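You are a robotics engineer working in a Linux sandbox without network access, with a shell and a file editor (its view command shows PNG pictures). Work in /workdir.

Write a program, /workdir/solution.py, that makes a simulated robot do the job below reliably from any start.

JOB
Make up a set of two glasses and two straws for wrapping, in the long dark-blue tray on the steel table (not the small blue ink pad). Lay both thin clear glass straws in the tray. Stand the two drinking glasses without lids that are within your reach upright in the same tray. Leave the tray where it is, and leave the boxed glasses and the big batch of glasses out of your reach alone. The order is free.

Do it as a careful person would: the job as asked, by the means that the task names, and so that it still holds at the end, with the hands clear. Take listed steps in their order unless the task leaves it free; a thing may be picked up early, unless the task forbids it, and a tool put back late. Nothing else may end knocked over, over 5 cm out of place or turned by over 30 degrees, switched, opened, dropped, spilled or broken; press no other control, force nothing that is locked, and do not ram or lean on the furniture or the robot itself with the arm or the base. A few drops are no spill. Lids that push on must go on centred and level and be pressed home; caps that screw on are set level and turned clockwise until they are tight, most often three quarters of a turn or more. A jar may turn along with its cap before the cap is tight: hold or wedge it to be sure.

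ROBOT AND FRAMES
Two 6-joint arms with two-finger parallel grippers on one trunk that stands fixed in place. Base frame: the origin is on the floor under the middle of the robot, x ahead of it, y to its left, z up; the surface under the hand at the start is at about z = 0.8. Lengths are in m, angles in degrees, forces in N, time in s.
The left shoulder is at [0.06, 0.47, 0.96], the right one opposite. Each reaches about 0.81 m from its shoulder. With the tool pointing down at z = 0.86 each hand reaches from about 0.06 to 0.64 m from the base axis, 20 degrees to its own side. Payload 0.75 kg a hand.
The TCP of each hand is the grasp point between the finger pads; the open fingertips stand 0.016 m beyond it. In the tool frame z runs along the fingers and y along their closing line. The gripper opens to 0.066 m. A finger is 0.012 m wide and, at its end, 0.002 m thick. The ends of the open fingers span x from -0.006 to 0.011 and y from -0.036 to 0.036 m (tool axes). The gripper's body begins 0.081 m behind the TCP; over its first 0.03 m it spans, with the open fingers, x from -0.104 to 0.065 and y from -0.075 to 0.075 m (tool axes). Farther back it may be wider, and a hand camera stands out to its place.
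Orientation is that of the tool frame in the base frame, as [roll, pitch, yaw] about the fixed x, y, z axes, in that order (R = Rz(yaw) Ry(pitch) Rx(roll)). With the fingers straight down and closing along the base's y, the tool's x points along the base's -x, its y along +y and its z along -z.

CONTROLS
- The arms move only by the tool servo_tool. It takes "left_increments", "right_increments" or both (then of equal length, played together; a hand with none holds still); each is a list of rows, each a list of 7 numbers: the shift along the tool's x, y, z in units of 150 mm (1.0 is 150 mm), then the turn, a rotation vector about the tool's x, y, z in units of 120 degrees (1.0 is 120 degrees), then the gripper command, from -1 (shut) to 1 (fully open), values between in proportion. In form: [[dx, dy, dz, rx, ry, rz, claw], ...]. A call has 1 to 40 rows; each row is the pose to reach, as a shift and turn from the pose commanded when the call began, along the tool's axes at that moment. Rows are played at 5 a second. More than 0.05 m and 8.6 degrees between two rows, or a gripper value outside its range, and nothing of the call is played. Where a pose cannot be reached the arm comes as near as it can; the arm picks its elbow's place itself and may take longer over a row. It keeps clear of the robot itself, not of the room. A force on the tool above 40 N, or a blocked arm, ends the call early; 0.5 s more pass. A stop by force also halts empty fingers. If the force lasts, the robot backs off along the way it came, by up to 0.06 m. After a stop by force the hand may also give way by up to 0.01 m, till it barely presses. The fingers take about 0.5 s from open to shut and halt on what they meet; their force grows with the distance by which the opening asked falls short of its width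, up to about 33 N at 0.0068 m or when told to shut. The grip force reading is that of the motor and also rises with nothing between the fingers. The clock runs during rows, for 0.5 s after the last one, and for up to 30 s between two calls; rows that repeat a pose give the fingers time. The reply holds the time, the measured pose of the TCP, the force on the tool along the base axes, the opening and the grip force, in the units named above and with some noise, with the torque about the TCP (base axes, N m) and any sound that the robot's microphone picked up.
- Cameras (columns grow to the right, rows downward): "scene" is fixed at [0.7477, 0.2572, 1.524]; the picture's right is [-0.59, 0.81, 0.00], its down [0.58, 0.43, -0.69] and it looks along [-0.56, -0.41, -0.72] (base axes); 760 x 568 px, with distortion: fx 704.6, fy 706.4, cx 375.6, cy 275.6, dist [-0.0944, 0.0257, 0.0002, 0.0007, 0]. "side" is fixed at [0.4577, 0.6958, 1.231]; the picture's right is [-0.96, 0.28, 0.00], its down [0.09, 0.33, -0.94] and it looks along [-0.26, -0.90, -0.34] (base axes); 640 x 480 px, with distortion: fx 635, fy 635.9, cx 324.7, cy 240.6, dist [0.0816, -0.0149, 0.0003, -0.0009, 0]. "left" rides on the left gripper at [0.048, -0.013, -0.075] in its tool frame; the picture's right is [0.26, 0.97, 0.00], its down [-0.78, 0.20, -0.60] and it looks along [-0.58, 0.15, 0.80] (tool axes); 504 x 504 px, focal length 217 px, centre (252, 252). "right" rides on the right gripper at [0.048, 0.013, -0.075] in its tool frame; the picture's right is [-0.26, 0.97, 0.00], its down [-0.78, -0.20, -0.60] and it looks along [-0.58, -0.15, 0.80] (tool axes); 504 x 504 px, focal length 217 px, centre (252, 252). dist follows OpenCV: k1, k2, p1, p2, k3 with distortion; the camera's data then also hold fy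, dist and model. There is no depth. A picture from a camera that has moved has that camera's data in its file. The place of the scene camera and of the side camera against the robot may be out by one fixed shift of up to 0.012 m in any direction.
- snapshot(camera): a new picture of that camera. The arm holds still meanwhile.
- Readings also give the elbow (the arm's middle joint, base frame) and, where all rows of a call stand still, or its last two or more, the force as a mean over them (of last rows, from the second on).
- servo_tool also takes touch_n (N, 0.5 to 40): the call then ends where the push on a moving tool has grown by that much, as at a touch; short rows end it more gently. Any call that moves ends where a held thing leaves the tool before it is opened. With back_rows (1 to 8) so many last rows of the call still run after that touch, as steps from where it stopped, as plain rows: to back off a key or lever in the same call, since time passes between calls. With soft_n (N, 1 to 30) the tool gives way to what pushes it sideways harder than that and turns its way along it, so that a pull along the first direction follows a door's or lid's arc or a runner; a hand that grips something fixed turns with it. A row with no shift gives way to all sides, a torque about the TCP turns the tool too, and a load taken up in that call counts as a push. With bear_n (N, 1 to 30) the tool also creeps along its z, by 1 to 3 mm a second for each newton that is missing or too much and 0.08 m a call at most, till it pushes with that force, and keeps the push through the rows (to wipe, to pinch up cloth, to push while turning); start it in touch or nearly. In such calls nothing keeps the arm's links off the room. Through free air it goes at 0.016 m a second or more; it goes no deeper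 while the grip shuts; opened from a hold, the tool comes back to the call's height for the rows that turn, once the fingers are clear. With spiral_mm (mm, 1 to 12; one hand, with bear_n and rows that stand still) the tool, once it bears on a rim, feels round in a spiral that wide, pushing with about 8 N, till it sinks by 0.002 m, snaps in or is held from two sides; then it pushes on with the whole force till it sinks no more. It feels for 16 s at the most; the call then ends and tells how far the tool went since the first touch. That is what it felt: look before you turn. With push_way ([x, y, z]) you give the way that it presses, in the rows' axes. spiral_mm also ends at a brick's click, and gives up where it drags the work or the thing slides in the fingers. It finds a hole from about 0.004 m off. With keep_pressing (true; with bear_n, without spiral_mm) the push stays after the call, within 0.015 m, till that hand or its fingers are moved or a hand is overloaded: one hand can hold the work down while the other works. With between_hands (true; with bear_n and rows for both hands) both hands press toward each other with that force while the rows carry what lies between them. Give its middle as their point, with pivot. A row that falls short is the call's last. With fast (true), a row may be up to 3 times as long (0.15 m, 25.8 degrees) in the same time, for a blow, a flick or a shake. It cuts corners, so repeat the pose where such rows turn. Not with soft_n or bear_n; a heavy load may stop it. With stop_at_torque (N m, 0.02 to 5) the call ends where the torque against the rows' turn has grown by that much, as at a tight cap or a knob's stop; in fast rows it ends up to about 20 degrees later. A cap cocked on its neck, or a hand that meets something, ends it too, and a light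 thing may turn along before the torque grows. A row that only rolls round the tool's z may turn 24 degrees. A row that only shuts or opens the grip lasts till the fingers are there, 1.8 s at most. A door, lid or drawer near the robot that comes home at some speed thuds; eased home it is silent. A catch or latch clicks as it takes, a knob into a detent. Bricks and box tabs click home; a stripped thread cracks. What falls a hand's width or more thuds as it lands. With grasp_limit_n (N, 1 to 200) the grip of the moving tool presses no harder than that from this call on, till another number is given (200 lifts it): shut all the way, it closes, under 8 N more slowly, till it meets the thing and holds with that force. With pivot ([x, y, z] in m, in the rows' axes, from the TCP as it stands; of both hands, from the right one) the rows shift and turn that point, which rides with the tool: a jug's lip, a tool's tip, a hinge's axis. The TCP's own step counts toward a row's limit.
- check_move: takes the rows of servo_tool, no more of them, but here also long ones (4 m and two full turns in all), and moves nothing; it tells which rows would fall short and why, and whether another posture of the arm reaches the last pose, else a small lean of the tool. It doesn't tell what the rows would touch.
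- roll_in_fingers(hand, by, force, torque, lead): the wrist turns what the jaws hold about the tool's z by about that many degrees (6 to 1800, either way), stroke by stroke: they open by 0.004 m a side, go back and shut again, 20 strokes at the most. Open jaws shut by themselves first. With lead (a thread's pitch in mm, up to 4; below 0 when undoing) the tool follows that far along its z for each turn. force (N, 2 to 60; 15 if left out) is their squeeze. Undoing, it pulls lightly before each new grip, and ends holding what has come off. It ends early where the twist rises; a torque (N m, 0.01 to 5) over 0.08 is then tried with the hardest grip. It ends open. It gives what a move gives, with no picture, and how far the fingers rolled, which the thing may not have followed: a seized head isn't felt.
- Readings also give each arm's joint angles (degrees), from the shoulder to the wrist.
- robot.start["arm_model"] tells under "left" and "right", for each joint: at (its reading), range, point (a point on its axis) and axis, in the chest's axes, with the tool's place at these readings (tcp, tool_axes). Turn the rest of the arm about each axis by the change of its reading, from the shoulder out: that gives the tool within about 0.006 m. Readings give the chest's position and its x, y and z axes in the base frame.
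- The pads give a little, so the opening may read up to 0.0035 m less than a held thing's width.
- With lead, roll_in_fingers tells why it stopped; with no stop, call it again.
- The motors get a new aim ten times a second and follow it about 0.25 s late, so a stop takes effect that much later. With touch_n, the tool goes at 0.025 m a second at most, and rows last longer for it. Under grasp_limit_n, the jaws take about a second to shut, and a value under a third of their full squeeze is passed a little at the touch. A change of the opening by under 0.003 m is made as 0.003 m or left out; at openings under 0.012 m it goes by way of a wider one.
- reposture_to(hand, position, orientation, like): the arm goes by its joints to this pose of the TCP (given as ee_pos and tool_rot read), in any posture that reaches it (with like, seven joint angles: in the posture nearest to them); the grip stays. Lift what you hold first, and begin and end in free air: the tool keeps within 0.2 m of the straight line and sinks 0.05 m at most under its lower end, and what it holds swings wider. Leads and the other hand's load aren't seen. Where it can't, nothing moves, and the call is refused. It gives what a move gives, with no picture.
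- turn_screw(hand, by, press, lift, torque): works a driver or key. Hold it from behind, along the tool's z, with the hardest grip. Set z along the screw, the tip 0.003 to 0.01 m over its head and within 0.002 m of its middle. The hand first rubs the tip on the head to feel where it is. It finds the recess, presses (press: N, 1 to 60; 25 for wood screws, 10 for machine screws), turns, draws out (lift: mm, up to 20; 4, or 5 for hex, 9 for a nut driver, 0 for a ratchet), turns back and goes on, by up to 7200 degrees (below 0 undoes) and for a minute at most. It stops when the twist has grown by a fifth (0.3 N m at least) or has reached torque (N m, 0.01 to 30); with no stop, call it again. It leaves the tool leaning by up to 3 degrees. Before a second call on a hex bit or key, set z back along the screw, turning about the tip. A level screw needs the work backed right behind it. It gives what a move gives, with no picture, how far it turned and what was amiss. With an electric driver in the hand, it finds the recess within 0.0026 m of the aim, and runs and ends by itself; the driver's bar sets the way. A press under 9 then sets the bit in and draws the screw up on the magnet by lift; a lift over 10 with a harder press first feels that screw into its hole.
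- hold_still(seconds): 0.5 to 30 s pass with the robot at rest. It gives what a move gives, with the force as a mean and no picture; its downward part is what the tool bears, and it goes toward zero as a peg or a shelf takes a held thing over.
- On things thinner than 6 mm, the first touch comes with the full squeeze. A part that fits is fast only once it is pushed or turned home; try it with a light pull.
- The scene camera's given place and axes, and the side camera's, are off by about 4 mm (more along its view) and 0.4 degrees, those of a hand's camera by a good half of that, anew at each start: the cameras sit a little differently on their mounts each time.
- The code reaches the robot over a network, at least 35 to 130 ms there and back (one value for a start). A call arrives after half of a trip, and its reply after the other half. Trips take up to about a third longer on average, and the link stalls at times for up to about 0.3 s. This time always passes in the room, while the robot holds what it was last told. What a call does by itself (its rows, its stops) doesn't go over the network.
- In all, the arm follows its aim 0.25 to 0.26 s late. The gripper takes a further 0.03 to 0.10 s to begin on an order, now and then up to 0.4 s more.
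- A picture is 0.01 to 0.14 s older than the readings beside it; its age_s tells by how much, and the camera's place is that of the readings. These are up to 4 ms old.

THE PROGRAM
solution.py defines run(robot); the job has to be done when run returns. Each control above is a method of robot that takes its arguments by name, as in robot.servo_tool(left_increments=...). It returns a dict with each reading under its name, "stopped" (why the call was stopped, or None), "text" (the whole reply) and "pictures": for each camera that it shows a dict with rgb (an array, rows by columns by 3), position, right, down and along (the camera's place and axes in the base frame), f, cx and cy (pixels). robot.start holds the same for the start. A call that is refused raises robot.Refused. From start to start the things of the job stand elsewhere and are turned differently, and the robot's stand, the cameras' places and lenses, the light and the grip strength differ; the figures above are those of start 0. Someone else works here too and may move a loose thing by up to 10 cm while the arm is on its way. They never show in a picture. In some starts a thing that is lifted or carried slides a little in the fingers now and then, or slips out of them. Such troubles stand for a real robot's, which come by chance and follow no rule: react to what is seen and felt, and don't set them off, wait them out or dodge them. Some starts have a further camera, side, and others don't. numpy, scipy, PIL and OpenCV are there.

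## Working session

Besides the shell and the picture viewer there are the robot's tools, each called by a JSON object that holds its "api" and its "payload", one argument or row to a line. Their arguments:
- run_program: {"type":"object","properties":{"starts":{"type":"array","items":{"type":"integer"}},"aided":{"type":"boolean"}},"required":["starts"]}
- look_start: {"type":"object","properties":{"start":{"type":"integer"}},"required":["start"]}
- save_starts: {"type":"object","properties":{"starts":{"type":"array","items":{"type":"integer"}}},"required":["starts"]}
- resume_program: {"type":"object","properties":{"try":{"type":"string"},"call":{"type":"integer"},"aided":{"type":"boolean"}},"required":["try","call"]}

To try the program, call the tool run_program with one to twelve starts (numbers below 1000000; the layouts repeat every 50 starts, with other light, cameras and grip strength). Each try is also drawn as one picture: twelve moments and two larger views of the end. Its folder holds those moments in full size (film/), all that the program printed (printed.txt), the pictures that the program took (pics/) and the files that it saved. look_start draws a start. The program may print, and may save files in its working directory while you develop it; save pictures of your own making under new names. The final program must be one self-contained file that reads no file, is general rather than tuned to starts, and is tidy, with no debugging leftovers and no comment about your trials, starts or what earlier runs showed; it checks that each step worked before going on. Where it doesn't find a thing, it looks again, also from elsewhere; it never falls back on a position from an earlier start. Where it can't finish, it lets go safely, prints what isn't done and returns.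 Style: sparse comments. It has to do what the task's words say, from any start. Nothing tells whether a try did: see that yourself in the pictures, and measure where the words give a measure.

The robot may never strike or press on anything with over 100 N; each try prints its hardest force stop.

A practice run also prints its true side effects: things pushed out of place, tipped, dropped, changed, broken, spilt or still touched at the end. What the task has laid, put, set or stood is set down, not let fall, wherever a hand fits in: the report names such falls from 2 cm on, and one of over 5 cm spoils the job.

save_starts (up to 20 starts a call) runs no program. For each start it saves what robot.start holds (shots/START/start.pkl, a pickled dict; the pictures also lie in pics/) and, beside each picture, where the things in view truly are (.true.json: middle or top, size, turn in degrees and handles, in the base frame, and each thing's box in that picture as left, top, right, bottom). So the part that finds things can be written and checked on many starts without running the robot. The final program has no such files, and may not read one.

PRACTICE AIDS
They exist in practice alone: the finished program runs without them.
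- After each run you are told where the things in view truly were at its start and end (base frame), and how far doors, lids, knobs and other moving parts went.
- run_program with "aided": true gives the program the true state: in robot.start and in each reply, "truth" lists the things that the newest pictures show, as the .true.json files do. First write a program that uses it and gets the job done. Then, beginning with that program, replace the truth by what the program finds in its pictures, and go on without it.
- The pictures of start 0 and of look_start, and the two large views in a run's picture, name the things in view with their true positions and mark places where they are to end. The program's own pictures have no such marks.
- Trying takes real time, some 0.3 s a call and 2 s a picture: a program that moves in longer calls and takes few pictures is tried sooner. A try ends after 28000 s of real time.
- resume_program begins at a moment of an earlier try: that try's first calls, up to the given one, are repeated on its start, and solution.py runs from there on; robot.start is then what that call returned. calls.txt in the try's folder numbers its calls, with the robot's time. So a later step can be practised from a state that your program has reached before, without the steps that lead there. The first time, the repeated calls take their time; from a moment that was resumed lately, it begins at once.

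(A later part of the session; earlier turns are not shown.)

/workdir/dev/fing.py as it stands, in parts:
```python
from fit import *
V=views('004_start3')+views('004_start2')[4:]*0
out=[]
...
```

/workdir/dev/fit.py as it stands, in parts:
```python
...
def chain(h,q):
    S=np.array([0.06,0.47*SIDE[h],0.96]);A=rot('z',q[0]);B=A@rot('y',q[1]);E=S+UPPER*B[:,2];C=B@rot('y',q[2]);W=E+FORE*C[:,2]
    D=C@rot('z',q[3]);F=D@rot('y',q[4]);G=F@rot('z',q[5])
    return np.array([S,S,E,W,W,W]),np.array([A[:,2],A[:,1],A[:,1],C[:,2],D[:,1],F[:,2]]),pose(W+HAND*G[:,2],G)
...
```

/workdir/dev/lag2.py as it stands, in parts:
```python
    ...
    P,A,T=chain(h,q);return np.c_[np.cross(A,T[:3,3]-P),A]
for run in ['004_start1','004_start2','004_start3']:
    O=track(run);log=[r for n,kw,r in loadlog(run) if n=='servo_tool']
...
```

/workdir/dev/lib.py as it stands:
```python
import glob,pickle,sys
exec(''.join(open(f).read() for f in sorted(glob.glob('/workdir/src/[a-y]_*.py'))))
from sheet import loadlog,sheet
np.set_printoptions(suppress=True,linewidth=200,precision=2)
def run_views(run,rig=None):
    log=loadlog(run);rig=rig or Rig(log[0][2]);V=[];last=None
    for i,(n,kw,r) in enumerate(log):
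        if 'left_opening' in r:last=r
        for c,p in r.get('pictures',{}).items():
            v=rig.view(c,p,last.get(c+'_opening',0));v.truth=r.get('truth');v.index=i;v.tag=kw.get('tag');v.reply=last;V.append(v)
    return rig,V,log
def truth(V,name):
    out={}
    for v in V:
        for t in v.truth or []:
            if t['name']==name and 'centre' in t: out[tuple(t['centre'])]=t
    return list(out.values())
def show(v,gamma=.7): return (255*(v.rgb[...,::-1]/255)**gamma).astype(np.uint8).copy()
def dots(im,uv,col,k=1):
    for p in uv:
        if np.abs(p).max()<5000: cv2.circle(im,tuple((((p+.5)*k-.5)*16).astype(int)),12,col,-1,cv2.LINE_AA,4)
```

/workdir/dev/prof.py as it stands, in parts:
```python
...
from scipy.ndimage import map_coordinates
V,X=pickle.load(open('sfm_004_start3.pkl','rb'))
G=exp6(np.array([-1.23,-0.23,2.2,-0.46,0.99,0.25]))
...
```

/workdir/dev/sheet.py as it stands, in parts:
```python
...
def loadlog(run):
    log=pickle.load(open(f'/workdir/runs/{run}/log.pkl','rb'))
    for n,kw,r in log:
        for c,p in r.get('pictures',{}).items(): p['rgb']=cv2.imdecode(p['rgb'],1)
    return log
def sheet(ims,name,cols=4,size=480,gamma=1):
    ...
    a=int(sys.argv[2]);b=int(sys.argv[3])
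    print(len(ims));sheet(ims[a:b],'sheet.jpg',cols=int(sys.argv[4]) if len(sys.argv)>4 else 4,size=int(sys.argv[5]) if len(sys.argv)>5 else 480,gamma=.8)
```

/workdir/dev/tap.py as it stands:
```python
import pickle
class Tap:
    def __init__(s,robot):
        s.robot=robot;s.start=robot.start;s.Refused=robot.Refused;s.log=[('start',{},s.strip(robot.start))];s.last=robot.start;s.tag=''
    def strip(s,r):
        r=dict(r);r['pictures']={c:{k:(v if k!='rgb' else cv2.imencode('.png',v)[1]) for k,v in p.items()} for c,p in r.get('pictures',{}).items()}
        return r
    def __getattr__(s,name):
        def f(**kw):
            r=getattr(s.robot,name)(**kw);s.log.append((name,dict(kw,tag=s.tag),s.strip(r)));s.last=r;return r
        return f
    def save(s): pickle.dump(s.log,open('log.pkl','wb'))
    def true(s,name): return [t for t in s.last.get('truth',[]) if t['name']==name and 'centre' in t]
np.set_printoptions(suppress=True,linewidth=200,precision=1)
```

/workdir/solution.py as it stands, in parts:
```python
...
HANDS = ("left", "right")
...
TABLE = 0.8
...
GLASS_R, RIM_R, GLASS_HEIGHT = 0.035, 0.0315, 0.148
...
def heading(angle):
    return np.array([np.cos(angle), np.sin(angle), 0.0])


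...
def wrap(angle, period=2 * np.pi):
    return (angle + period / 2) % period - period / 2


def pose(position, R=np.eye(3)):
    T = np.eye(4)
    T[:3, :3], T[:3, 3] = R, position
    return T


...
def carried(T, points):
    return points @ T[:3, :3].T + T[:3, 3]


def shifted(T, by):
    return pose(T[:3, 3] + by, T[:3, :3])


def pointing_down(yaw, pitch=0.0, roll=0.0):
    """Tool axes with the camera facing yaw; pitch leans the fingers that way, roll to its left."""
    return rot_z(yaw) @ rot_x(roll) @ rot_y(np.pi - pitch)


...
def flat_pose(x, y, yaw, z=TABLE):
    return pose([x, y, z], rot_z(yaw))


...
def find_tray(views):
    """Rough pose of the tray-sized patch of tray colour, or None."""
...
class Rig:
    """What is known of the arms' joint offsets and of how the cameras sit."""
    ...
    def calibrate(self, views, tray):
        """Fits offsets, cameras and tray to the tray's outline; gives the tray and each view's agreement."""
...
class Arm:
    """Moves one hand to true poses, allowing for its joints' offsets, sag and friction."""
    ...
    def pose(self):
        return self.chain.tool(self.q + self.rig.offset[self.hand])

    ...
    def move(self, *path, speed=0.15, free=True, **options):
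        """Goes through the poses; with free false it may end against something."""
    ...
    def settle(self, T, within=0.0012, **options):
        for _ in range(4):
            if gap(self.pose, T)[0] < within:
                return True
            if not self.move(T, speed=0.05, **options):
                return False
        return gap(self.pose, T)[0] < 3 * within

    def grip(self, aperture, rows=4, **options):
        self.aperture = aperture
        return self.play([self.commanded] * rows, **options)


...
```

{"api": "run_program", "payload": {
  "starts": [4],
  "aided": true
}}

```text
start 4: the program ran to its end; ended at 221 s after 168 calls; force stops 0; side effects: glass tipped; picture: runs/005_start4/film.png
truly, at the start (base frame, m): glass straw middle [0.242, 0.032, 0.804], turned -84.0 degrees; straw tray top [0.468, 0.009, 0.803], turned 89.0 degrees; glass straw middle [0.324, 0.027, 0.804], turned 88.0 degrees; drinking glass middle [0.4, 0.209, 0.874], turned -170.0 degrees; drinking glass middle [0.34, -0.131, 0.874], turned 90.0 degrees; sponge middle [0.33, -0.28, 0.816]; straw tray middle [0.468, 0.009, 0.811], turned 89.0 degrees; spray bottle middle [0.5, -0.3, 0.935], turned 70.0 degrees; spray bottle trigger middle [0.487, -0.334, 1.025], turned to -0.0 degrees (shut 0.0, open 20.0); ink pad middle [0.39, 0.33, 0.808], turned -90.0 degrees; kitchen scale tare button middle [0.514, 0.305, 0.819], slid to -0.0 (shut 0.0, open 0.002); reject tray middle [0.655, -0.145, 0.815], turned -90.0 degrees; long sample box flap middle [0.712, -0.175, 0.998], turned to 150.1 degrees (shut 0.0, open 190.0); rubber stamp middle [0.4, 0.46, 0.837], turned -85.0 degrees; kitchen scale middle [0.6, 0.36, 0.809], turned -90.0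 degrees
truly, at the end (base frame, m): glass straw middle [0.464, -0.056, 0.804], turned -72.0 degrees; straw tray top [0.51, 0.032, 0.803], turned 106.0 degrees; glass straw middle [0.552, 0.043, 0.808], turned 106.0 degrees; drinking glass middle [0.417, 0.226, 0.874], turned -174.0 degrees; drinking glass middle [0.344, -0.082, 0.835], turned 108.0 degrees; spray bottle trigger middle [0.487, -0.334, 1.025], turned to -0.0 degrees (shut 0.0, open 20.0); sponge middle [0.33, -0.28, 0.816]; ink pad middle [0.39, 0.33, 0.808], turned -90.0 degrees; spray bottle middle [0.5, -0.3, 0.935], turned 70.0 degrees; rubber stamp middle [0.4, 0.46, 0.837], turned -85.0 degrees; kitchen scale tare button middle [0.514, 0.305, 0.819], slid to -0.0 (shut 0.0, open 0.002); packing slip middle [0.31, 0.6, 0.8], its own corners [[0.277, 0.655, 0.8], [0.269, 0.55, 0.8], [0.343, 0.545, 0.8], [0.351, 0.65, 0.8]], 100% lying open
truly, parts that move: spray bottle trigger turns from 0 (shut) to 20 (open) degrees: -0 at the start, -0 to -0 on the way, -0 at the end; kitchen scale tare button slides from 0 (shut) to 2 (open) mm: -0 at the start, -0 to -0 on the way, -0 at the end; long sample box flap turns from 0 (shut) to 190 (open) degrees: 150.1 at the start, 150.1 to 150.1 on the way, 150.1 at the end; short sample box flap turns from 0 (shut) to 190 (open) degrees: 112 at the start, 112 to 112 on the way, 112 at the end
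 F [4.4, 1.1, 6.1] op 0.0359 None [ 27.  48.  54.  23.  53. -48.]
   in [('straw', [-67.0, 6.0, 4.0], -70.0, 15), ('straw', [33.0, -82.0, 8.0], 106.0, 14), ('glass', [216.0, 55.0, 74.0], -174.0, 0), ('glass', [-134.0, -75.0, 74.0], 112.0, 0), (' tray', [22.0, -42.0, 11.0], 106.0, 0)]
grip 0.0073 33.0 , 0.9601]
chest axes: [[1.0, 0.0, 0.0001], [0.0, 1.0, 0.0], [-0.0001, 0.0, 1.0]]
   gripped [('straw', [-67.0, 6.0, 4.0], -70.0, 15), ('straw', [33.0, -82.0, 8.0], 106.0, 14), ('glass', [216.0, 55.0, 74.0], -174.0, 0), ('glass', [-134.0, -77.0, 75.0], 111.0, 2), (' tray', [22.0, -42.0, 11.0], 106.0, 0)]
149 lift err [-1.6  0.9 -9.7] [0.2 0.7 2.9] 5 F [1.0, -0.6, 2.7] op 0.0063 None [ 27.  47.  48.  21.  59. -45.]
   lifted [('straw', [-67.0, 6.0, 4.0], -70.0, 15), ('straw', [33.0, -82.0, 8.0], 106.0, 14), ('glass', [216.0, 55.0, 74.0], -174.0, 0), ('glass', [-129.0, -79.0, 119.0], 106.0, 4), (' tray', [22.0, -42.0, 11.0], 106.0, 0)]
155 over err [-0.6 -0.7 -4.9] [ 0.2  0.9 -0. ] 3 F [14.5, 13.6, -0.8] op 0.0063 None [ 39.  42.  57.  15.  52. -33.]
   over [('straw', [-67.0, 6.0, 4.0], -70.0, 15), ('straw', [33.0, -82.0, 8.0], 106.0, 14), ('glass', [216.0, 55.0, 74.0], -174.0, 0), ('glass', [-54.0, -3.0, 114.0], 106.0, 4), (' tray', [22.0, -42.0, 11.0], 106.0, 0)]
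161 in err [ 0.3 -0.5  9.8] [0.6 0.6 7.1] 5 F [-7.6, -8.0, 13.5] op 0.0063 None [ 39.  42.  60.  16.  48. -35.]
   in [('straw', [-67.0, 6.0, 4.0], -70.0, 15), ('straw', [33.0, -82.0, 8.0], 106.0, 14), ('glass', [216.0, 55.0, 74.0], -174.0, 0), ('glass', [-53.0, -4.0, 98.0], 106.0, 5), (' tray', [22.0, -42.0, 11.0], 106.0, 0)]
163 down err [ 4.1  1.1 23.1] [ 4.1  1.1 23.1] 1 F [1.4, -2.6, 33.2] op 0.0061 None [ 39.  42.  61.  16.  46. -34.]
   down [('straw', [-67.0, 6.0, 4.0], -70.0, 15), ('straw', [34.0, -82.0, 8.0], 106.0, 14), ('glass', [216.0, 55.0, 74.0], -174.0, 0), ('glass', [-51.0, -8.0, 99.0], 105.0, 6), (' tray', [23.0, -42.0, 11.0], 106.0, 0)]
   opened [('straw', [-67.0, 6.0, 4.0], -70.0, 15), ('straw', [35.0, -82.0, 8.0], 106.0, 14), ('glass', [216.0, 55.0, 74.0], -174.0, 0), ('glass', [-51.0, -6.0, 98.0], 101.0, 7), (' tray', [24.0, -42.0, 11.0], 106.0, 0)]
165 up err [ -2.7  -0.8 -30.6] [ -2.7  -0.8 -30.6] 1 F [-1.8, -2.5, -6.9] op 0.03 None [ 39.  44.  54.  14.  57. -31.]
   up [('straw', [-67.0, 6.0, 4.0], -70.0, 15), ('straw', [35.0, -83.0, 8.0], 106.0, 13), ('glass', [216.0, 55.0, 74.0], -174.0, 0), ('glass', [-47.0, 3.0, 97.0], 115.0, 5), (' tray', [24.0, -42.0, 11.0], 106.0, 0)]
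```

```bash
cd /workdir; head -64 runs/005_start4/printed.txt | cut -c1-260 | sed "s/'//g; s/\.0\([],]\)/\1/g; s/  */ /g"
```

```text
[91, 71, 88, 68, 93, 92, 79, 86, 83, 50, 80, 66, 70, 61, 70, 63] {left: array([ 1.3, 0.3, -0.7, -1.5, 0.1, 3.1]), right: array([-0.3, -0.9, 1. , 1.5, -3.3, 4. ])}
gauge [9.6 3. 0. ]
38 s pre err [-0.5 -2.2 0.9] [-0.5 -2.2 0.9] 1 F [0.8, -3.1, 6.8] op 0.0319 None [-56. 40. 71. -9. 58. 39.]
41 s low err [ 0.3 -0.8 1.3] [ 0.9 0.6 -0.2] 2 F [-1.2, -1.7, 4.6] op 0.0319 None [-56. 44. 75. -11. 49. 42.]
43 s z0.008 err [ 0.5 1.5 -0.9] [ 0.5 1.5 -0.9] 1 F [3.5, -2.6, 6.1] op 0.0319 None [-56. 46. 76. -11. 48. 42.]
 tip z 7.1 [3.5, -2.6, 6.1]
 tip z 3.4 [2.3, -2.5, 6.4]
 tip z 2.1 [5.3, -3.9, 12.5]
 tip z 2.1 [-0.9, 5.7, 14.3]
grip 0.0069 12.8
 gripped [(straw, [19, 226, 4], -84, 0), (straw, [15, 146, 4], 88, 0), (glass, [199, 71, 74], -170, 0), (glass, [-142, 126, 74], 90, 0)]
[ 4.2 0. 14.5]
48 lift err [-1.1 1.7 -4.7] [-1.1 1.7 -4.7] 1 F [-0.4, -0.4, -9.1] op 0.0069 None [-56. 43. 75. -10. 52. 40.]
 lifted [(straw, [19, 226, 4], -84, 0), (straw, [17, 147, 39], 88, 1), (glass, [199, 71, 74], -170, 0), (glass, [-142, 126, 74], 90, 0)]
54 over err [-1.2 -0.9 5.8] [ 0.4 -0.2 0.9] 5 F [9.5, -9.9, -4.5] op 0.0069 None [-47. 62. 41. 5. 53. 43.]
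 over [(straw, [19, 226, 4], -84, 0), (straw, [-4, -44, 42], 89, 20), (glass, [199, 71, 74], -170, 0), (glass, [-142, 126, 74], 90, 0)]
57 in err [ 1.1 -1.5 9.4] [-0.2 -0.5 -0. ] 2 F [-1.9, 0.9, 5.1] op 0.0069 None [-47. 64. 42. 5. 50. 43.]
59 down err [0.4 1. 4.9] [0.4 1. 4.9] 1 F [-8.5, 9.3, 8] op 0.0069 None [-47. 64. 43. 5. 48. 43.]
 down [(straw, [19, 226, 4], -84, 0), (straw, [-2, -44, 8], 89, 20), (glass, [199, 71, 74], -170, 0), (glass, [-142, 126, 74], 90, 0)]
0.0137
 opened [(straw, [19, 226, 4], -84, 0), (straw, [-2, -43, 8], 89, 27), (glass, [199, 71, 74], -170, 0), (glass, [-142, 126, 74], 90, 0), ( tray, [-0, 2, 11], 89, 0)]
63 up err [ -0.4 1.7 -11. ] [ -0.4 1.7 -11. ] 1 F [-0.4, -0.6, -9] op 0.0141 None [-47. 63. 40. 5. 54. 43.]
 up [(straw, [19, 226, 4], -84, 0), (straw, [-2, -45, 8], 89, 0), (glass, [199, 71, 74], -170, 0), (glass, [-142, 126, 74], 90, 0), ( tray, [-0, 2, 11], 89, 0)]
 away [(straw, [19, 226, 4], -84, 0), (straw, [-2, -45, 8], 89, 0), (glass, [199, 71, 74], -170, 0), (glass, [-142, 126, 74], 90, 0), ( tray, [-0, 2, 11], 89, 0)]
69 s pre err [-1.5 0.6 5. ] [-1.5 0.6 5. ] 1 F [1.6, -1.6, 6.2] op 0.0315 None [-66. 30. 86. -4. 50. 20.]
72 s low err [ 1.4 -0.7 -0. ] [ 0.4 0.6 -0.7] 2 F [1.5, -2.7, -5.9] op 0.0315 None [-65. 37. 89. -7. 41. 22.]
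74 s z0.008 err [ 1.1 -1.7 1.6] [ 1.1 -1.7 1.6] 1 F [3.3, -4.9, 9.1] op 0.0315 None [-65. 38. 90. -7. 38. 22.]
 tip z 9.6 [3.3, -4.9, 9.1]
 tip z 9.5 [2.1, -2.8, 12]
 tip z 9.3 [0, -0.2, 14.5]
 tip z 9.2 [2.2, -1.9, 18]
grip 0.0 22.4
 gripped [(straw, [-51, 205, 4], -82, 13), (straw, [-2, -45, 8], 89, 0), (glass, [199, 71, 74], -170, 0), (glass, [-142, 126, 74], 90, 0), ( tray, [-0, 2, 11], 89, 0)]
[10.3 0. 16.6]
79 lift err [-2.4 -0.2 -4.1] [-2.4 -0.2 -4.1] 1 F [0.4, 0.4, -9.9] op 0.0 None [-65. 34. 89. -6. 42. 22.]
 lifted [(straw, [-50, 202, 36], -78, 32), (straw, [-2, -45, 8], 89, 0), (glass, [199, 71, 74], -170, 0), (glass, [-142, 126, 74], 90, 0), ( tray, [-0, 2, 11], 89, 0)]
85 over err [ 0.8 -1.6 6. ] [-0.5 0.4 -4.3] 5 F [18.4, -19.3, -1.2] op 0.0 None [-49. 60. 42. -10. 68. 44.]
 over [(straw, [-72, 24, 28], -82, 35), (straw, [30, -76, 8], 104, 3), (glass, [199, 71, 74], -170, 0), (glass, [-147, -28, 74], 123, 0), ( tray, [21, -31, 11], 104, 0)]
88 in err [-0.9 -0.6 6.1] [ 0.1 -0.5 -0.3] 2 F [2.8, -2.9, 5.9] op 0.0 None [-48. 62. 43. -10. 65. 44.]
90 down err [0.9 0.4 1.9] [0.9 0.4 1.9] 1 F [3.9, -2.3, 5.8] op 0.0 None [-48. 62. 44. -10. 63. 44.]
 down [(straw, [-73, 19, 5], -79, 33), (straw, [30, -76, 8], 104, 3), (glass, [199, 71, 74], -170, 0), (glass, [-145, -36, 74], 124, 0), ( tray, [21, -31, 11], 104, 0)]
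0.0141
 opened [(straw, [-73, 11, 4], -79, 34), (straw, [29, -79, 8], 104, 9), (glass, [199, 71, 74], -170, 0), (glass, [-143, -50, 74], 129, 0), ( tray, [20, -37, 11], 103, 0)]
94 up err [-1.4 2. -9.4] [-1.4 2. -9.4] 1 F [1.2, -1.3, -8.6] op 0.0141 None [-48. 60. 42. -10. 68. 44.]
 up [(straw, [-67, 6, 4], -70, 9), (straw, [33, -82, 8], 106, 14), (glass, [199, 71, 74], -170, 0), (glass, [-134, -75, 74], 112, 0), ( tray, [22, -42, 11], 106, 0)]
 away [(straw, [-67, 6, 4], -70, 15), (straw, [33, -82, 8], 106, 14), (glass, [199, 71, 74], -170, 0), (glass, [-134, -75, 74], 112, 0), ( tray, [22, -42, 11], 106, 0)]
104 g pre err [-1.4 1.3 5.2] [-0.6 0.4 -1.2] 5 F [0, 0.8, -8] op 0.0351 None [-32. 24. 77. -4. 70. 27.]
107 g in err [ 0.9 -0.5 1.8] [-0.1 -0.1 -1.1] 2 F [3.1, -1.2, 6.3] op 0.0351 None [-32. 26. 83. -4. 62. 28.]
 in [(straw, [-67, 6, 4], -70, 15), (straw, [33, -82, 8], 106, 14), (glass, [199, 71, 74], -170, 0), (glass, [-134, -75, 74], 112, 0), ( tray, [22, -42, 11], 106, 0)]
grip 0.0027 33.2 , 0.9601]
chest axes: [[1, 0, 0.0001], [0, 1, 0], [-0.0001, 0, 1]]
 gripped [(straw, [-67, 6, 4], -70, 15), (straw, [33, -82, 8], 106, 14), (glass, [196, 69, 75], -163, 2), (glass, [-134, -75, 74], 112, 0), ( tray, [22, -42, 11], 106, 0)]
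114 lift err [-0.5 1.4 -2.3] [-0.4 0.3 0.2] 4 F [15.2, -9.6, 1.2] op 0.0 None [-32. 24. 78. -4. 69. 27.]
 lifted [(straw, [-67, 6, 4], -70, 15), (straw, [33, -82, 8], 106, 14), (glass, [216, 55, 74], -174, 0), (glass, [-134, -75, 74], 112, 0), ( tray, [22, -42, 11], 106, 0)]
122 over err [ 1.1 -0.1 5.4] [-1.4 2.6 -3.3] 5 F [-8.3, 7.2, -7.8] op 0.0 None [-41. 60. 20. -2. 93. 17.]
 over [(straw, [-67, 6, 4], -70, 15), (straw, [33, -82, 8], 106, 14), (glass, [216, 55, 74], -174, 0), (glass, [-134, -75, 74], 112, 0), ( tray, [22, -42, 11], 106, 0)]
125 in err [ 1.9 -1. -1.9] [-0.6 0.4 0.1] 2 F [25.3, -22.7, 5.2] op 0.0 None [-41. 57. 28. -2. 85. 17.]
 in [(straw, [-67, 6, 4], -70, 15), (straw, [33, -82, 8], 106, 14), (glass, [216, 55, 74], -174, 0), (glass, [-134, -75, 74], 112, 0), ( tray, [22, -42, 11], 106, 0)]
127 down err [-0.3 -0.4 7.9] [-0.3 -0.4 7.9] 1 F [4.7, -3, 6.1] op 0.0 None [-41. 57. 30. -2. 83. 18.]
 down [(straw, [-67, 6, 4], -70, 15), (straw, [33, -82, 8], 106, 14), (glass, [216, 55, 74], -174, 0), (glass, [-134, -75, 74], 112, 0), ( tray, [22, -42, 11], 106, 0)]
 opened [(straw, [-67, 6, 4], -70, 15), (straw, [33, -82, 8], 106, 14), (glass, [216, 55, 74], -174, 0), (glass, [-134, -75, 74], 112, 0), ( tray, [22, -42, 11], 106, 0)]
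129 up err [-3.4 2. 14.2] [-3.4 2. 14.2] 1 F [-3.9, 3.6, -4.2] op 0.03 None [-41. 63. 6. -2. 101. 16.]
 up [(straw, [-67, 6, 4], -70, 15), (straw, [33, -82, 8], 106, 14), (glass, [216, 55, 74], -174, 0), (glass, [-134, -75, 74], 112, 0), ( tray, [22, -42, 11], 106, 0)]
138 g pre err [1.3 1.3 0.5] [0.8 0.2 0.5] 4 F [21.6, 10.5, 1.7] op 0.0359 None [ 27. 47. 47. 20. 60. -44.]
```

View /workdir/runs/005_start4/film.png

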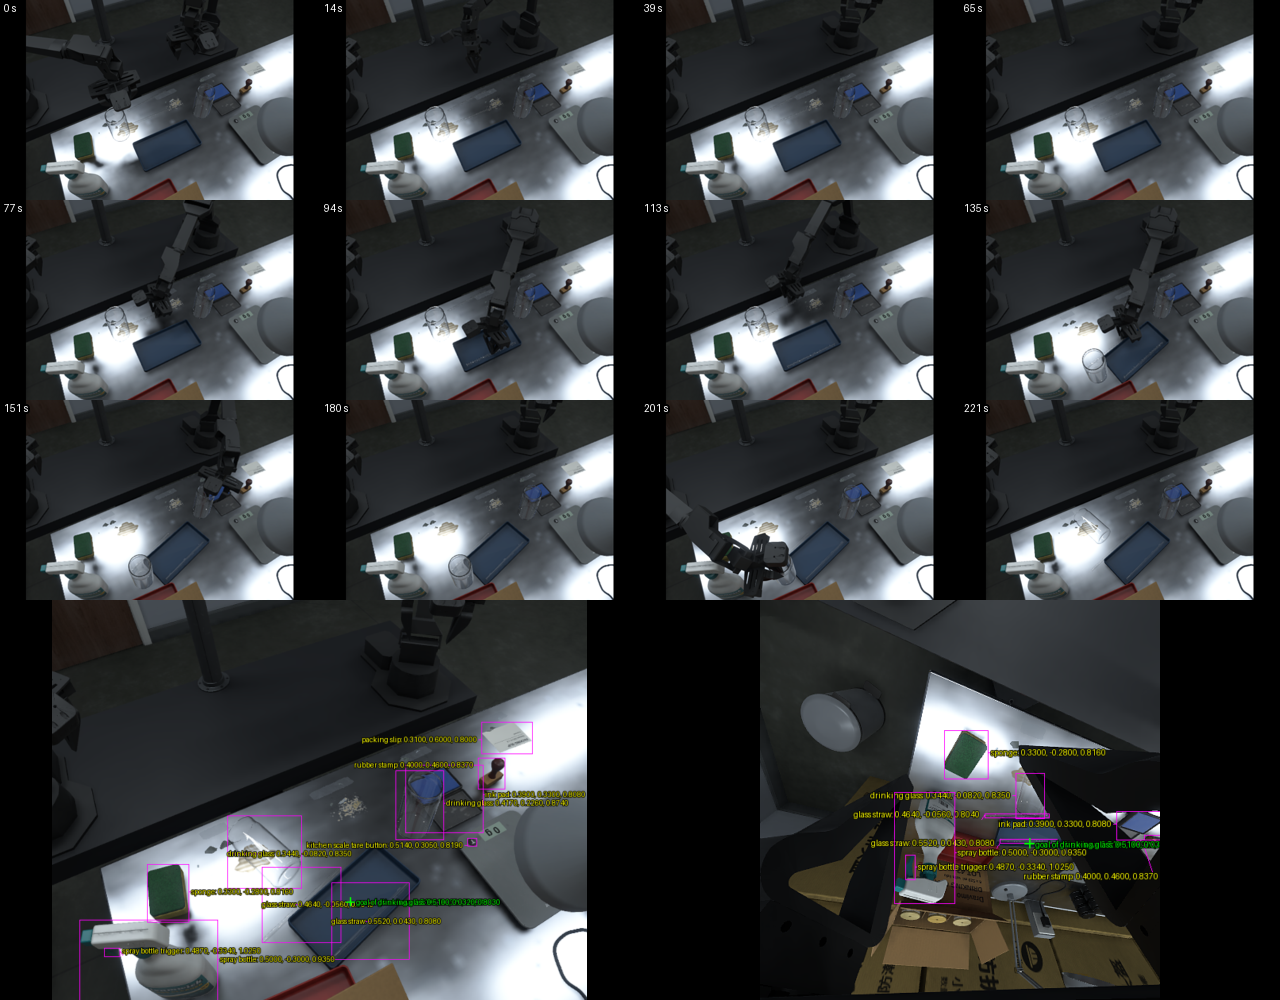

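```bash
cd /workdir/dev; cat > pics.py <<'EOF'
from sheet import *
log=loadlog(sys.argv[1]);idx=[int(a) for a in sys.argv[2].split(',')];ims=[]
for i in idx:
    for c,p in log[i][2]['pictures'].items():
        im=p['rgb'][...,::-1].copy();cv2.putText(im,f"{i} {c} {log[i][1].get('tag','')}",(5,20),0,.6,(0,255,255),1);ims.append(im)
sheet(ims,'sheet.jpg',cols=int(sys.argv[3]),size=int(sys.argv[4]),gamma=.7)
EOF
python3 - <<'EOF'
from sheet import *
log=loadlog('005_start4')
print([(i,kw['tag']) for i,(n,kw,r) in enumerate(log) if n=='snapshot' and i>36])
for i in range(66,80):
    r=log[i][2];print(i,log[i][0],r.get('clock'),r.get('left_ee_pos'),[t['centre'] for t in r['truth'] if t['name']=='glass straw' and t['centre'][0]<.3])
for i in range(108,115):
    r=log[i][2];print(i,log[i][0],r.get('clock'),r['stopped'],r.get('left_ee_pos'),r.get('left_opening'),[(t['centre'],t['tilt']) for t in r['truth'] if t['name']=='drinking glass' and t['centre'][1]>0],[l for l in r['text'].split('\n') if not l.startswith(('left','right','chest','clock'))])
EOF
python3 pics.py 005_start4 42,49,58,66,70,73,80,105,108,110,145,150 4 440
```

```text
[(37, ''), (39, 's pre'), (42, 's low'), (49, 'lift'), (55, 'over'), (58, 'in'), (61, 'down'), (62, 'down'), (64, 'up'), (66, ''), (68, ''), (70, 's pre'), (73, 's low'), (80, 'lift'), (86, 'over'), (89, 'in'), (92, 'down'), (93, 'down'), (95, 'up'), (97, ''), (99, ''), (105, 'g pre'), (108, 'g in'), (110, 'g in'), (115, 'lift'), (116, 'lift'), (117, 'lift'), (123, 'over'), (126, 'in'), (130, 'up'), (132, 'up'), (134, ''), (139, 'g pre'), (142, 'g in'), (144, 'g in'), (150, 'lift'), (151, 'lift'), (152, 'lift'), (156, 'over'), (162, 'in'), (166, 'up'), (168, 'up')]
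66 snapshot None None [[0.242, 0.032, 0.804]]
67 servo_tool 106.7 [0.2477, 0.0328, 1.0164] [[0.242, 0.032, 0.804]]
68 snapshot None None [[0.242, 0.032, 0.804]]
69 servo_tool 109.0 [0.2426, 0.0357, 0.9002] [[0.242, 0.032, 0.804]]
70 snapshot None None [[0.242, 0.032, 0.804]]
71 servo_tool 110.8 [0.2448, 0.0344, 0.8355] [[0.27, -0.033, 0.804]]
72 servo_tool 111.8 [0.2439, 0.0358, 0.8348] [[0.27, -0.033, 0.804]]
73 snapshot None None [[0.27, -0.033, 0.804]]
74 servo_tool 113.5 [0.2444, 0.0334, 0.8252] [[0.27, -0.034, 0.804]]
75 servo_tool 114.4 [0.2451, 0.0326, 0.8251] [[0.271, -0.035, 0.804]]
76 servo_tool 115.4 [0.2456, 0.0312, 0.8249] [[0.271, -0.037, 0.804]]
77 servo_tool 116.3 [0.2457, 0.0297, 0.8248] [[0.272, -0.038, 0.804]]
78 servo_tool 119.2 [0.2483, 0.0311, 0.8218] [[0.262, -0.038, 0.804]]
79 servo_tool 121.4 [0.2463, 0.031, 0.8575] [[0.265, -0.037, 0.836]]
108 snapshot None None None None [([0.4, 0.209, 0.874], 0)] ['taken']
109 servo_tool 154.3 None [0.4333, 0.2214, 0.9347] 0.0027 [([0.402, 0.206, 0.875], 2)] []
110 snapshot None None None None [([0.402, 0.206, 0.875], 2)] ['taken']
111 servo_tool 157.4 stopped in row 9 (left hand): the held thing left the tool; the commanded pose is now the measured one [0.433, 0.2226, 0.9738] 0.0 [([0.416, 0.23, 0.875], 3)] ['stopped in row 9 (left hand): the held thing left the tool; the commanded pose is now the measured one']
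112 servo_tool 158.3 None [0.4337, 0.221, 0.9741] 0.0 [([0.417, 0.226, 0.874], 0)] []
113 servo_tool 159.3 None [0.4339, 0.2211, 0.9741] 0.0 [([0.417, 0.226, 0.874], 0)] []
114 servo_tool 160.2 None [0.4331, 0.2215, 0.9762] 0.0 [([0.417, 0.226, 0.874], 0)] []
```

View /workdir/dev/sheet.jpg

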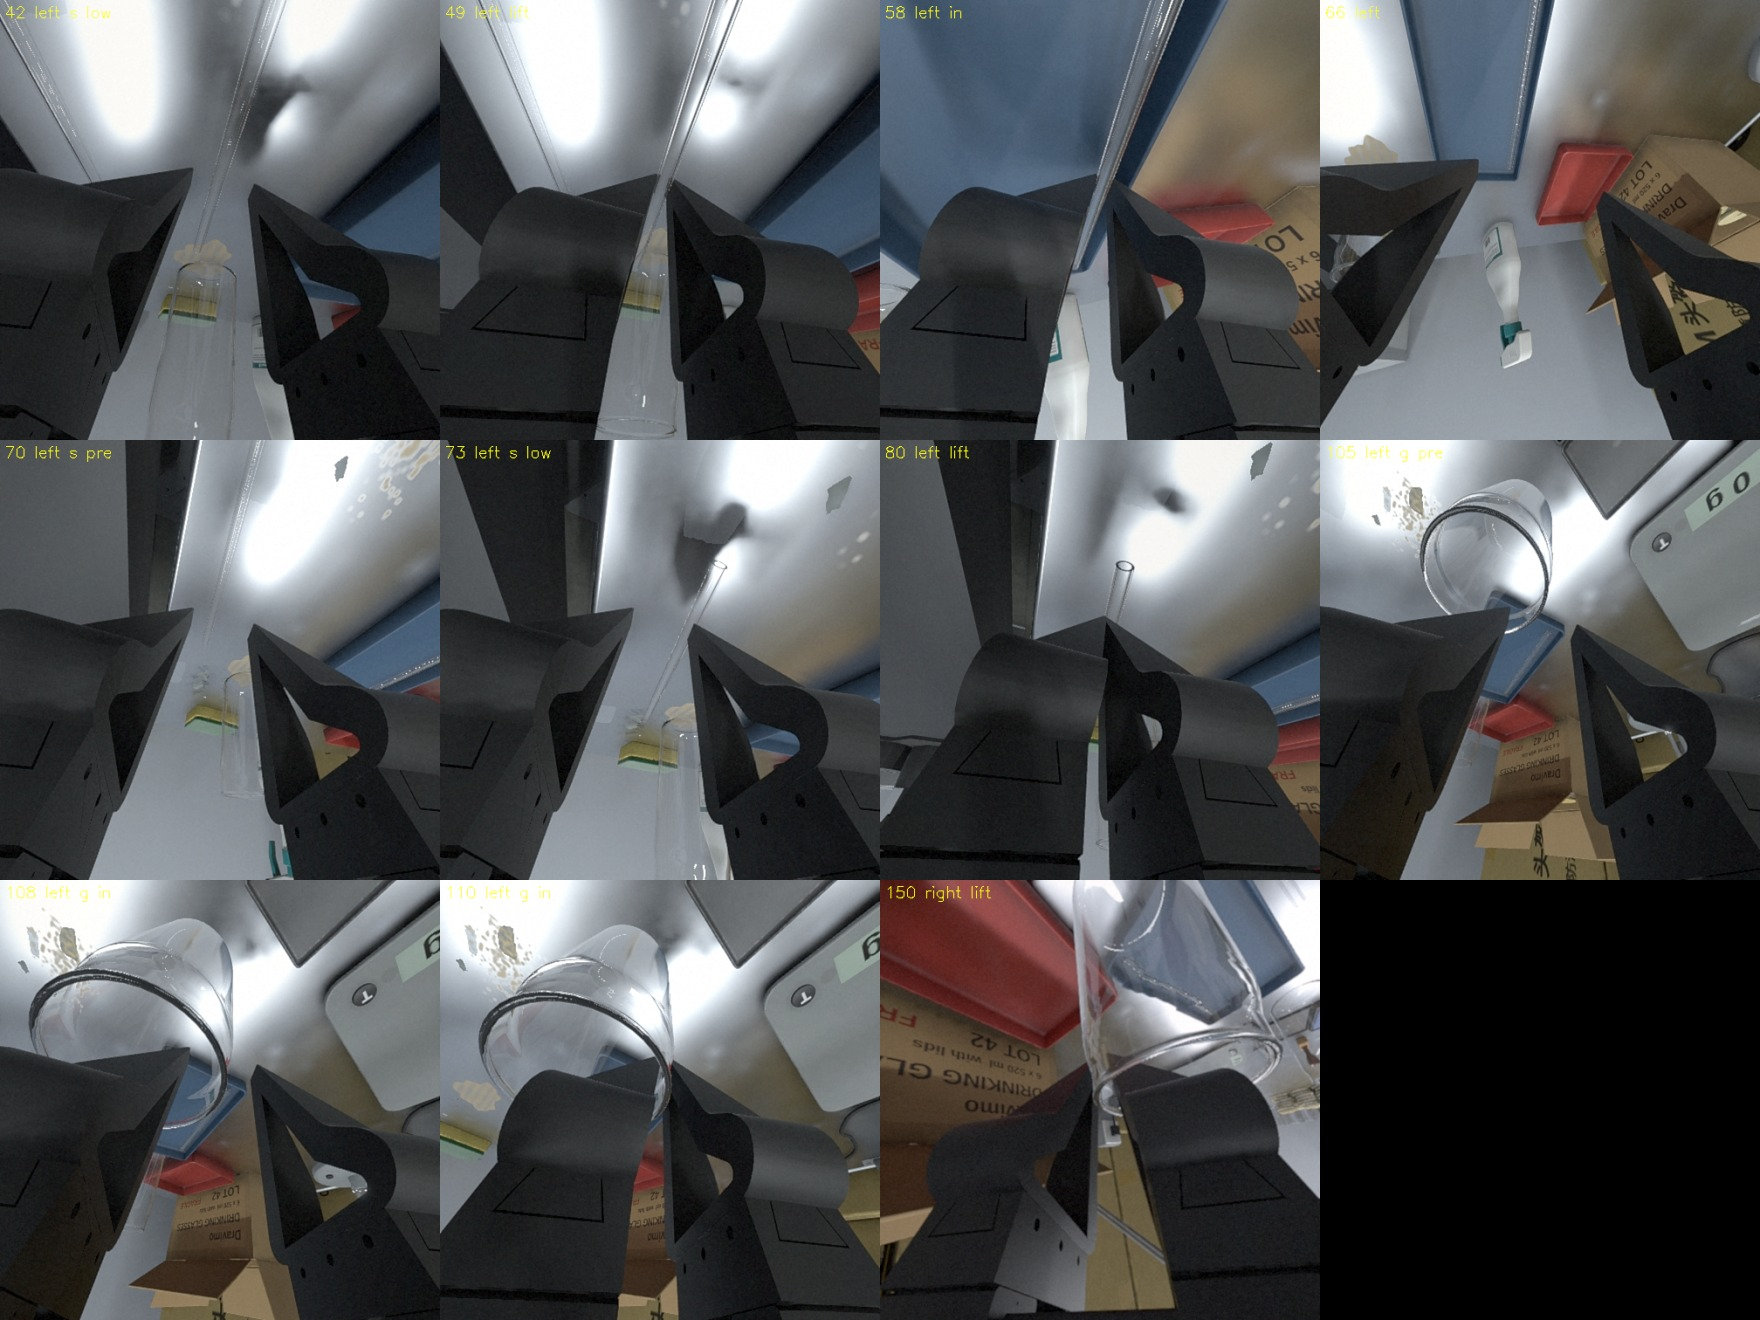

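```bash
cd /workdir/dev; cat > getcal.py <<'EOF'
from lib import *
def getcal(run,sl):
    rig,V,log=run_views(run);t=truth(V[:4],'straw tray')[0];V=V[sl]
    tray,ag=rig.calibrate(V,find_tray(V));ty=np.arctan2(tray[1,0],tray[0,0])
    Tt=flat_pose(*t['centre'][:2],ty+wrap(np.radians(t['yaw'])-ty,np.pi))
    return dict(offset={h:rig.offset[h].round(5).tolist() for h in HANDS},slip={h:v.round(5).tolist() for h,v in rig.slip.items()},tray=tray.round(5).tolist(),G=(tray@np.linalg.inv(Tt)).round(5).tolist())
C={tuple(loadlog(r)[0][2]['left_ee_pos']):getcal(r,s) for r,s in(('005_start4',slice(4,20)),('004_start1',slice(4,None)),('004_start2',slice(4,None)),('004_start3',slice(4,None)))}
open('cal.py','w').write('CAL='+repr(C)+'\n')
EOF
python3 getcal.py
cat > expbase.py <<'EOF'
D=np.radians
TIP=np.array([.005,0,.016])
def at(p,Rm,tip=TIP):return pose(p-Rm@tip,Rm)
class X:
    def __init__(s,R):
        s.R=R;s.rig=rig=Rig(R.start);C=CAL[min(CAL,key=lambda k:np.abs(np.array(k)-R.start['left_ee_pos']).sum())]
        rig.offset={h:np.array(v) for h,v in C['offset'].items()};rig.slip={h:np.array(v) for h,v in C['slip'].items()};s.tray=np.array(C['tray']);s.G=np.array(C['G'])
        s.arms={h:Arm(R,rig,h) for h in HANDS}
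        s.park={h:pose([.24,.33*a.side,1.12],pointing_down(D(-35*a.side))) for h,a in s.arms.items()}
        for h,a in s.arms.items():
            T=a.pose;T[2,3]=max(T[2,3],1.03);a.move(T,s.park[h])
    def snap(s,c): return s.R.snapshot(camera=c)
    def go(s,a,T,settle=False,**kw):
        ok=a.move(T,**kw)
        if not ok: print('   STOP',a.reply['stopped'])
        if settle and ok:a.settle(T)
        return ok
def run(robot):
    R=Tap(robot)
    try: body(R,X(R))
    finally: R.save()
EOF
cat > exp4.py <<'EOF'
def body(R,x):
    for h in HANDS:
        a=x.arms[h];s=a.side
        def glass():
            t=max(R.true('drinking glass'),key=lambda t:s*t['centre'][1]);return carried(x.G,np.array(t['centre'])),t['tilt']
        first=True
        for depth,pitch in((27,10),(27,0),(40,0),(40,10),(40,25),(27,25),(50,10),(18,10),(40,35))[::1 if h=='left' else -2]:
            c,tilt=glass()
            if tilt>5:break
            w=c-a.chain.shoulder;yaw=np.arctan2(w[1],w[0])-s*D(30);c[2]=TABLE+GLASS_HEIGHT
            def hand(dz):
                Rm=pointing_down(yaw,D(pitch));m=(depth/1000)/2
                return at(c+heading(yaw-s*np.pi/2)*-.0315+[0,0,dz-m*np.cos(D(pitch))],Rm,np.array([.005,0,.016-m]))
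            a.aperture=.03;R.tag=f'{depth} {pitch}'
            if first:x.go(a,hand(.12));first=False
            x.go(a,hand(depth/1000+.012),True)
            c2,_=glass()
            if np.linalg.norm((c2-c)[:2])>.003:
                print('moved');c[:2]=c2[:2];x.go(a,hand(depth/1000+.012),True)
            x.go(a,hand(0),True,speed=.05)
            def st():
                g,t=glass();return f'{(g-c+[0,0,.074])*1000} t{t} op{a.opening*1000:.1f} dz{(a.pose-hand(0))[2,3]*1000:.0f}'
            o=st();a.grip(0,6);o+=' | '+st()
            ok=x.go(a,hand(.025),speed=.04);o+=' | '+st();x.snap(h)
            if ok:
                a.move(shifted(hand(.025),[0,.04,0]),hand(.025),speed=.08);o+=' | '+st()
            x.go(a,hand(-.003),speed=.03,free=False);a.grip(.03);o+=' | '+st();x.go(a,hand(depth/1000+.025),speed=.06)
            print(h,depth,pitch,o)
        a.move(shifted(a.pose,[0,0,.06]),x.park[h])
EOF
cat ../src/[a-y]_*.py tap.py cal.py expbase.py exp4.py > ../solution.py
```

```text
(no output)
```

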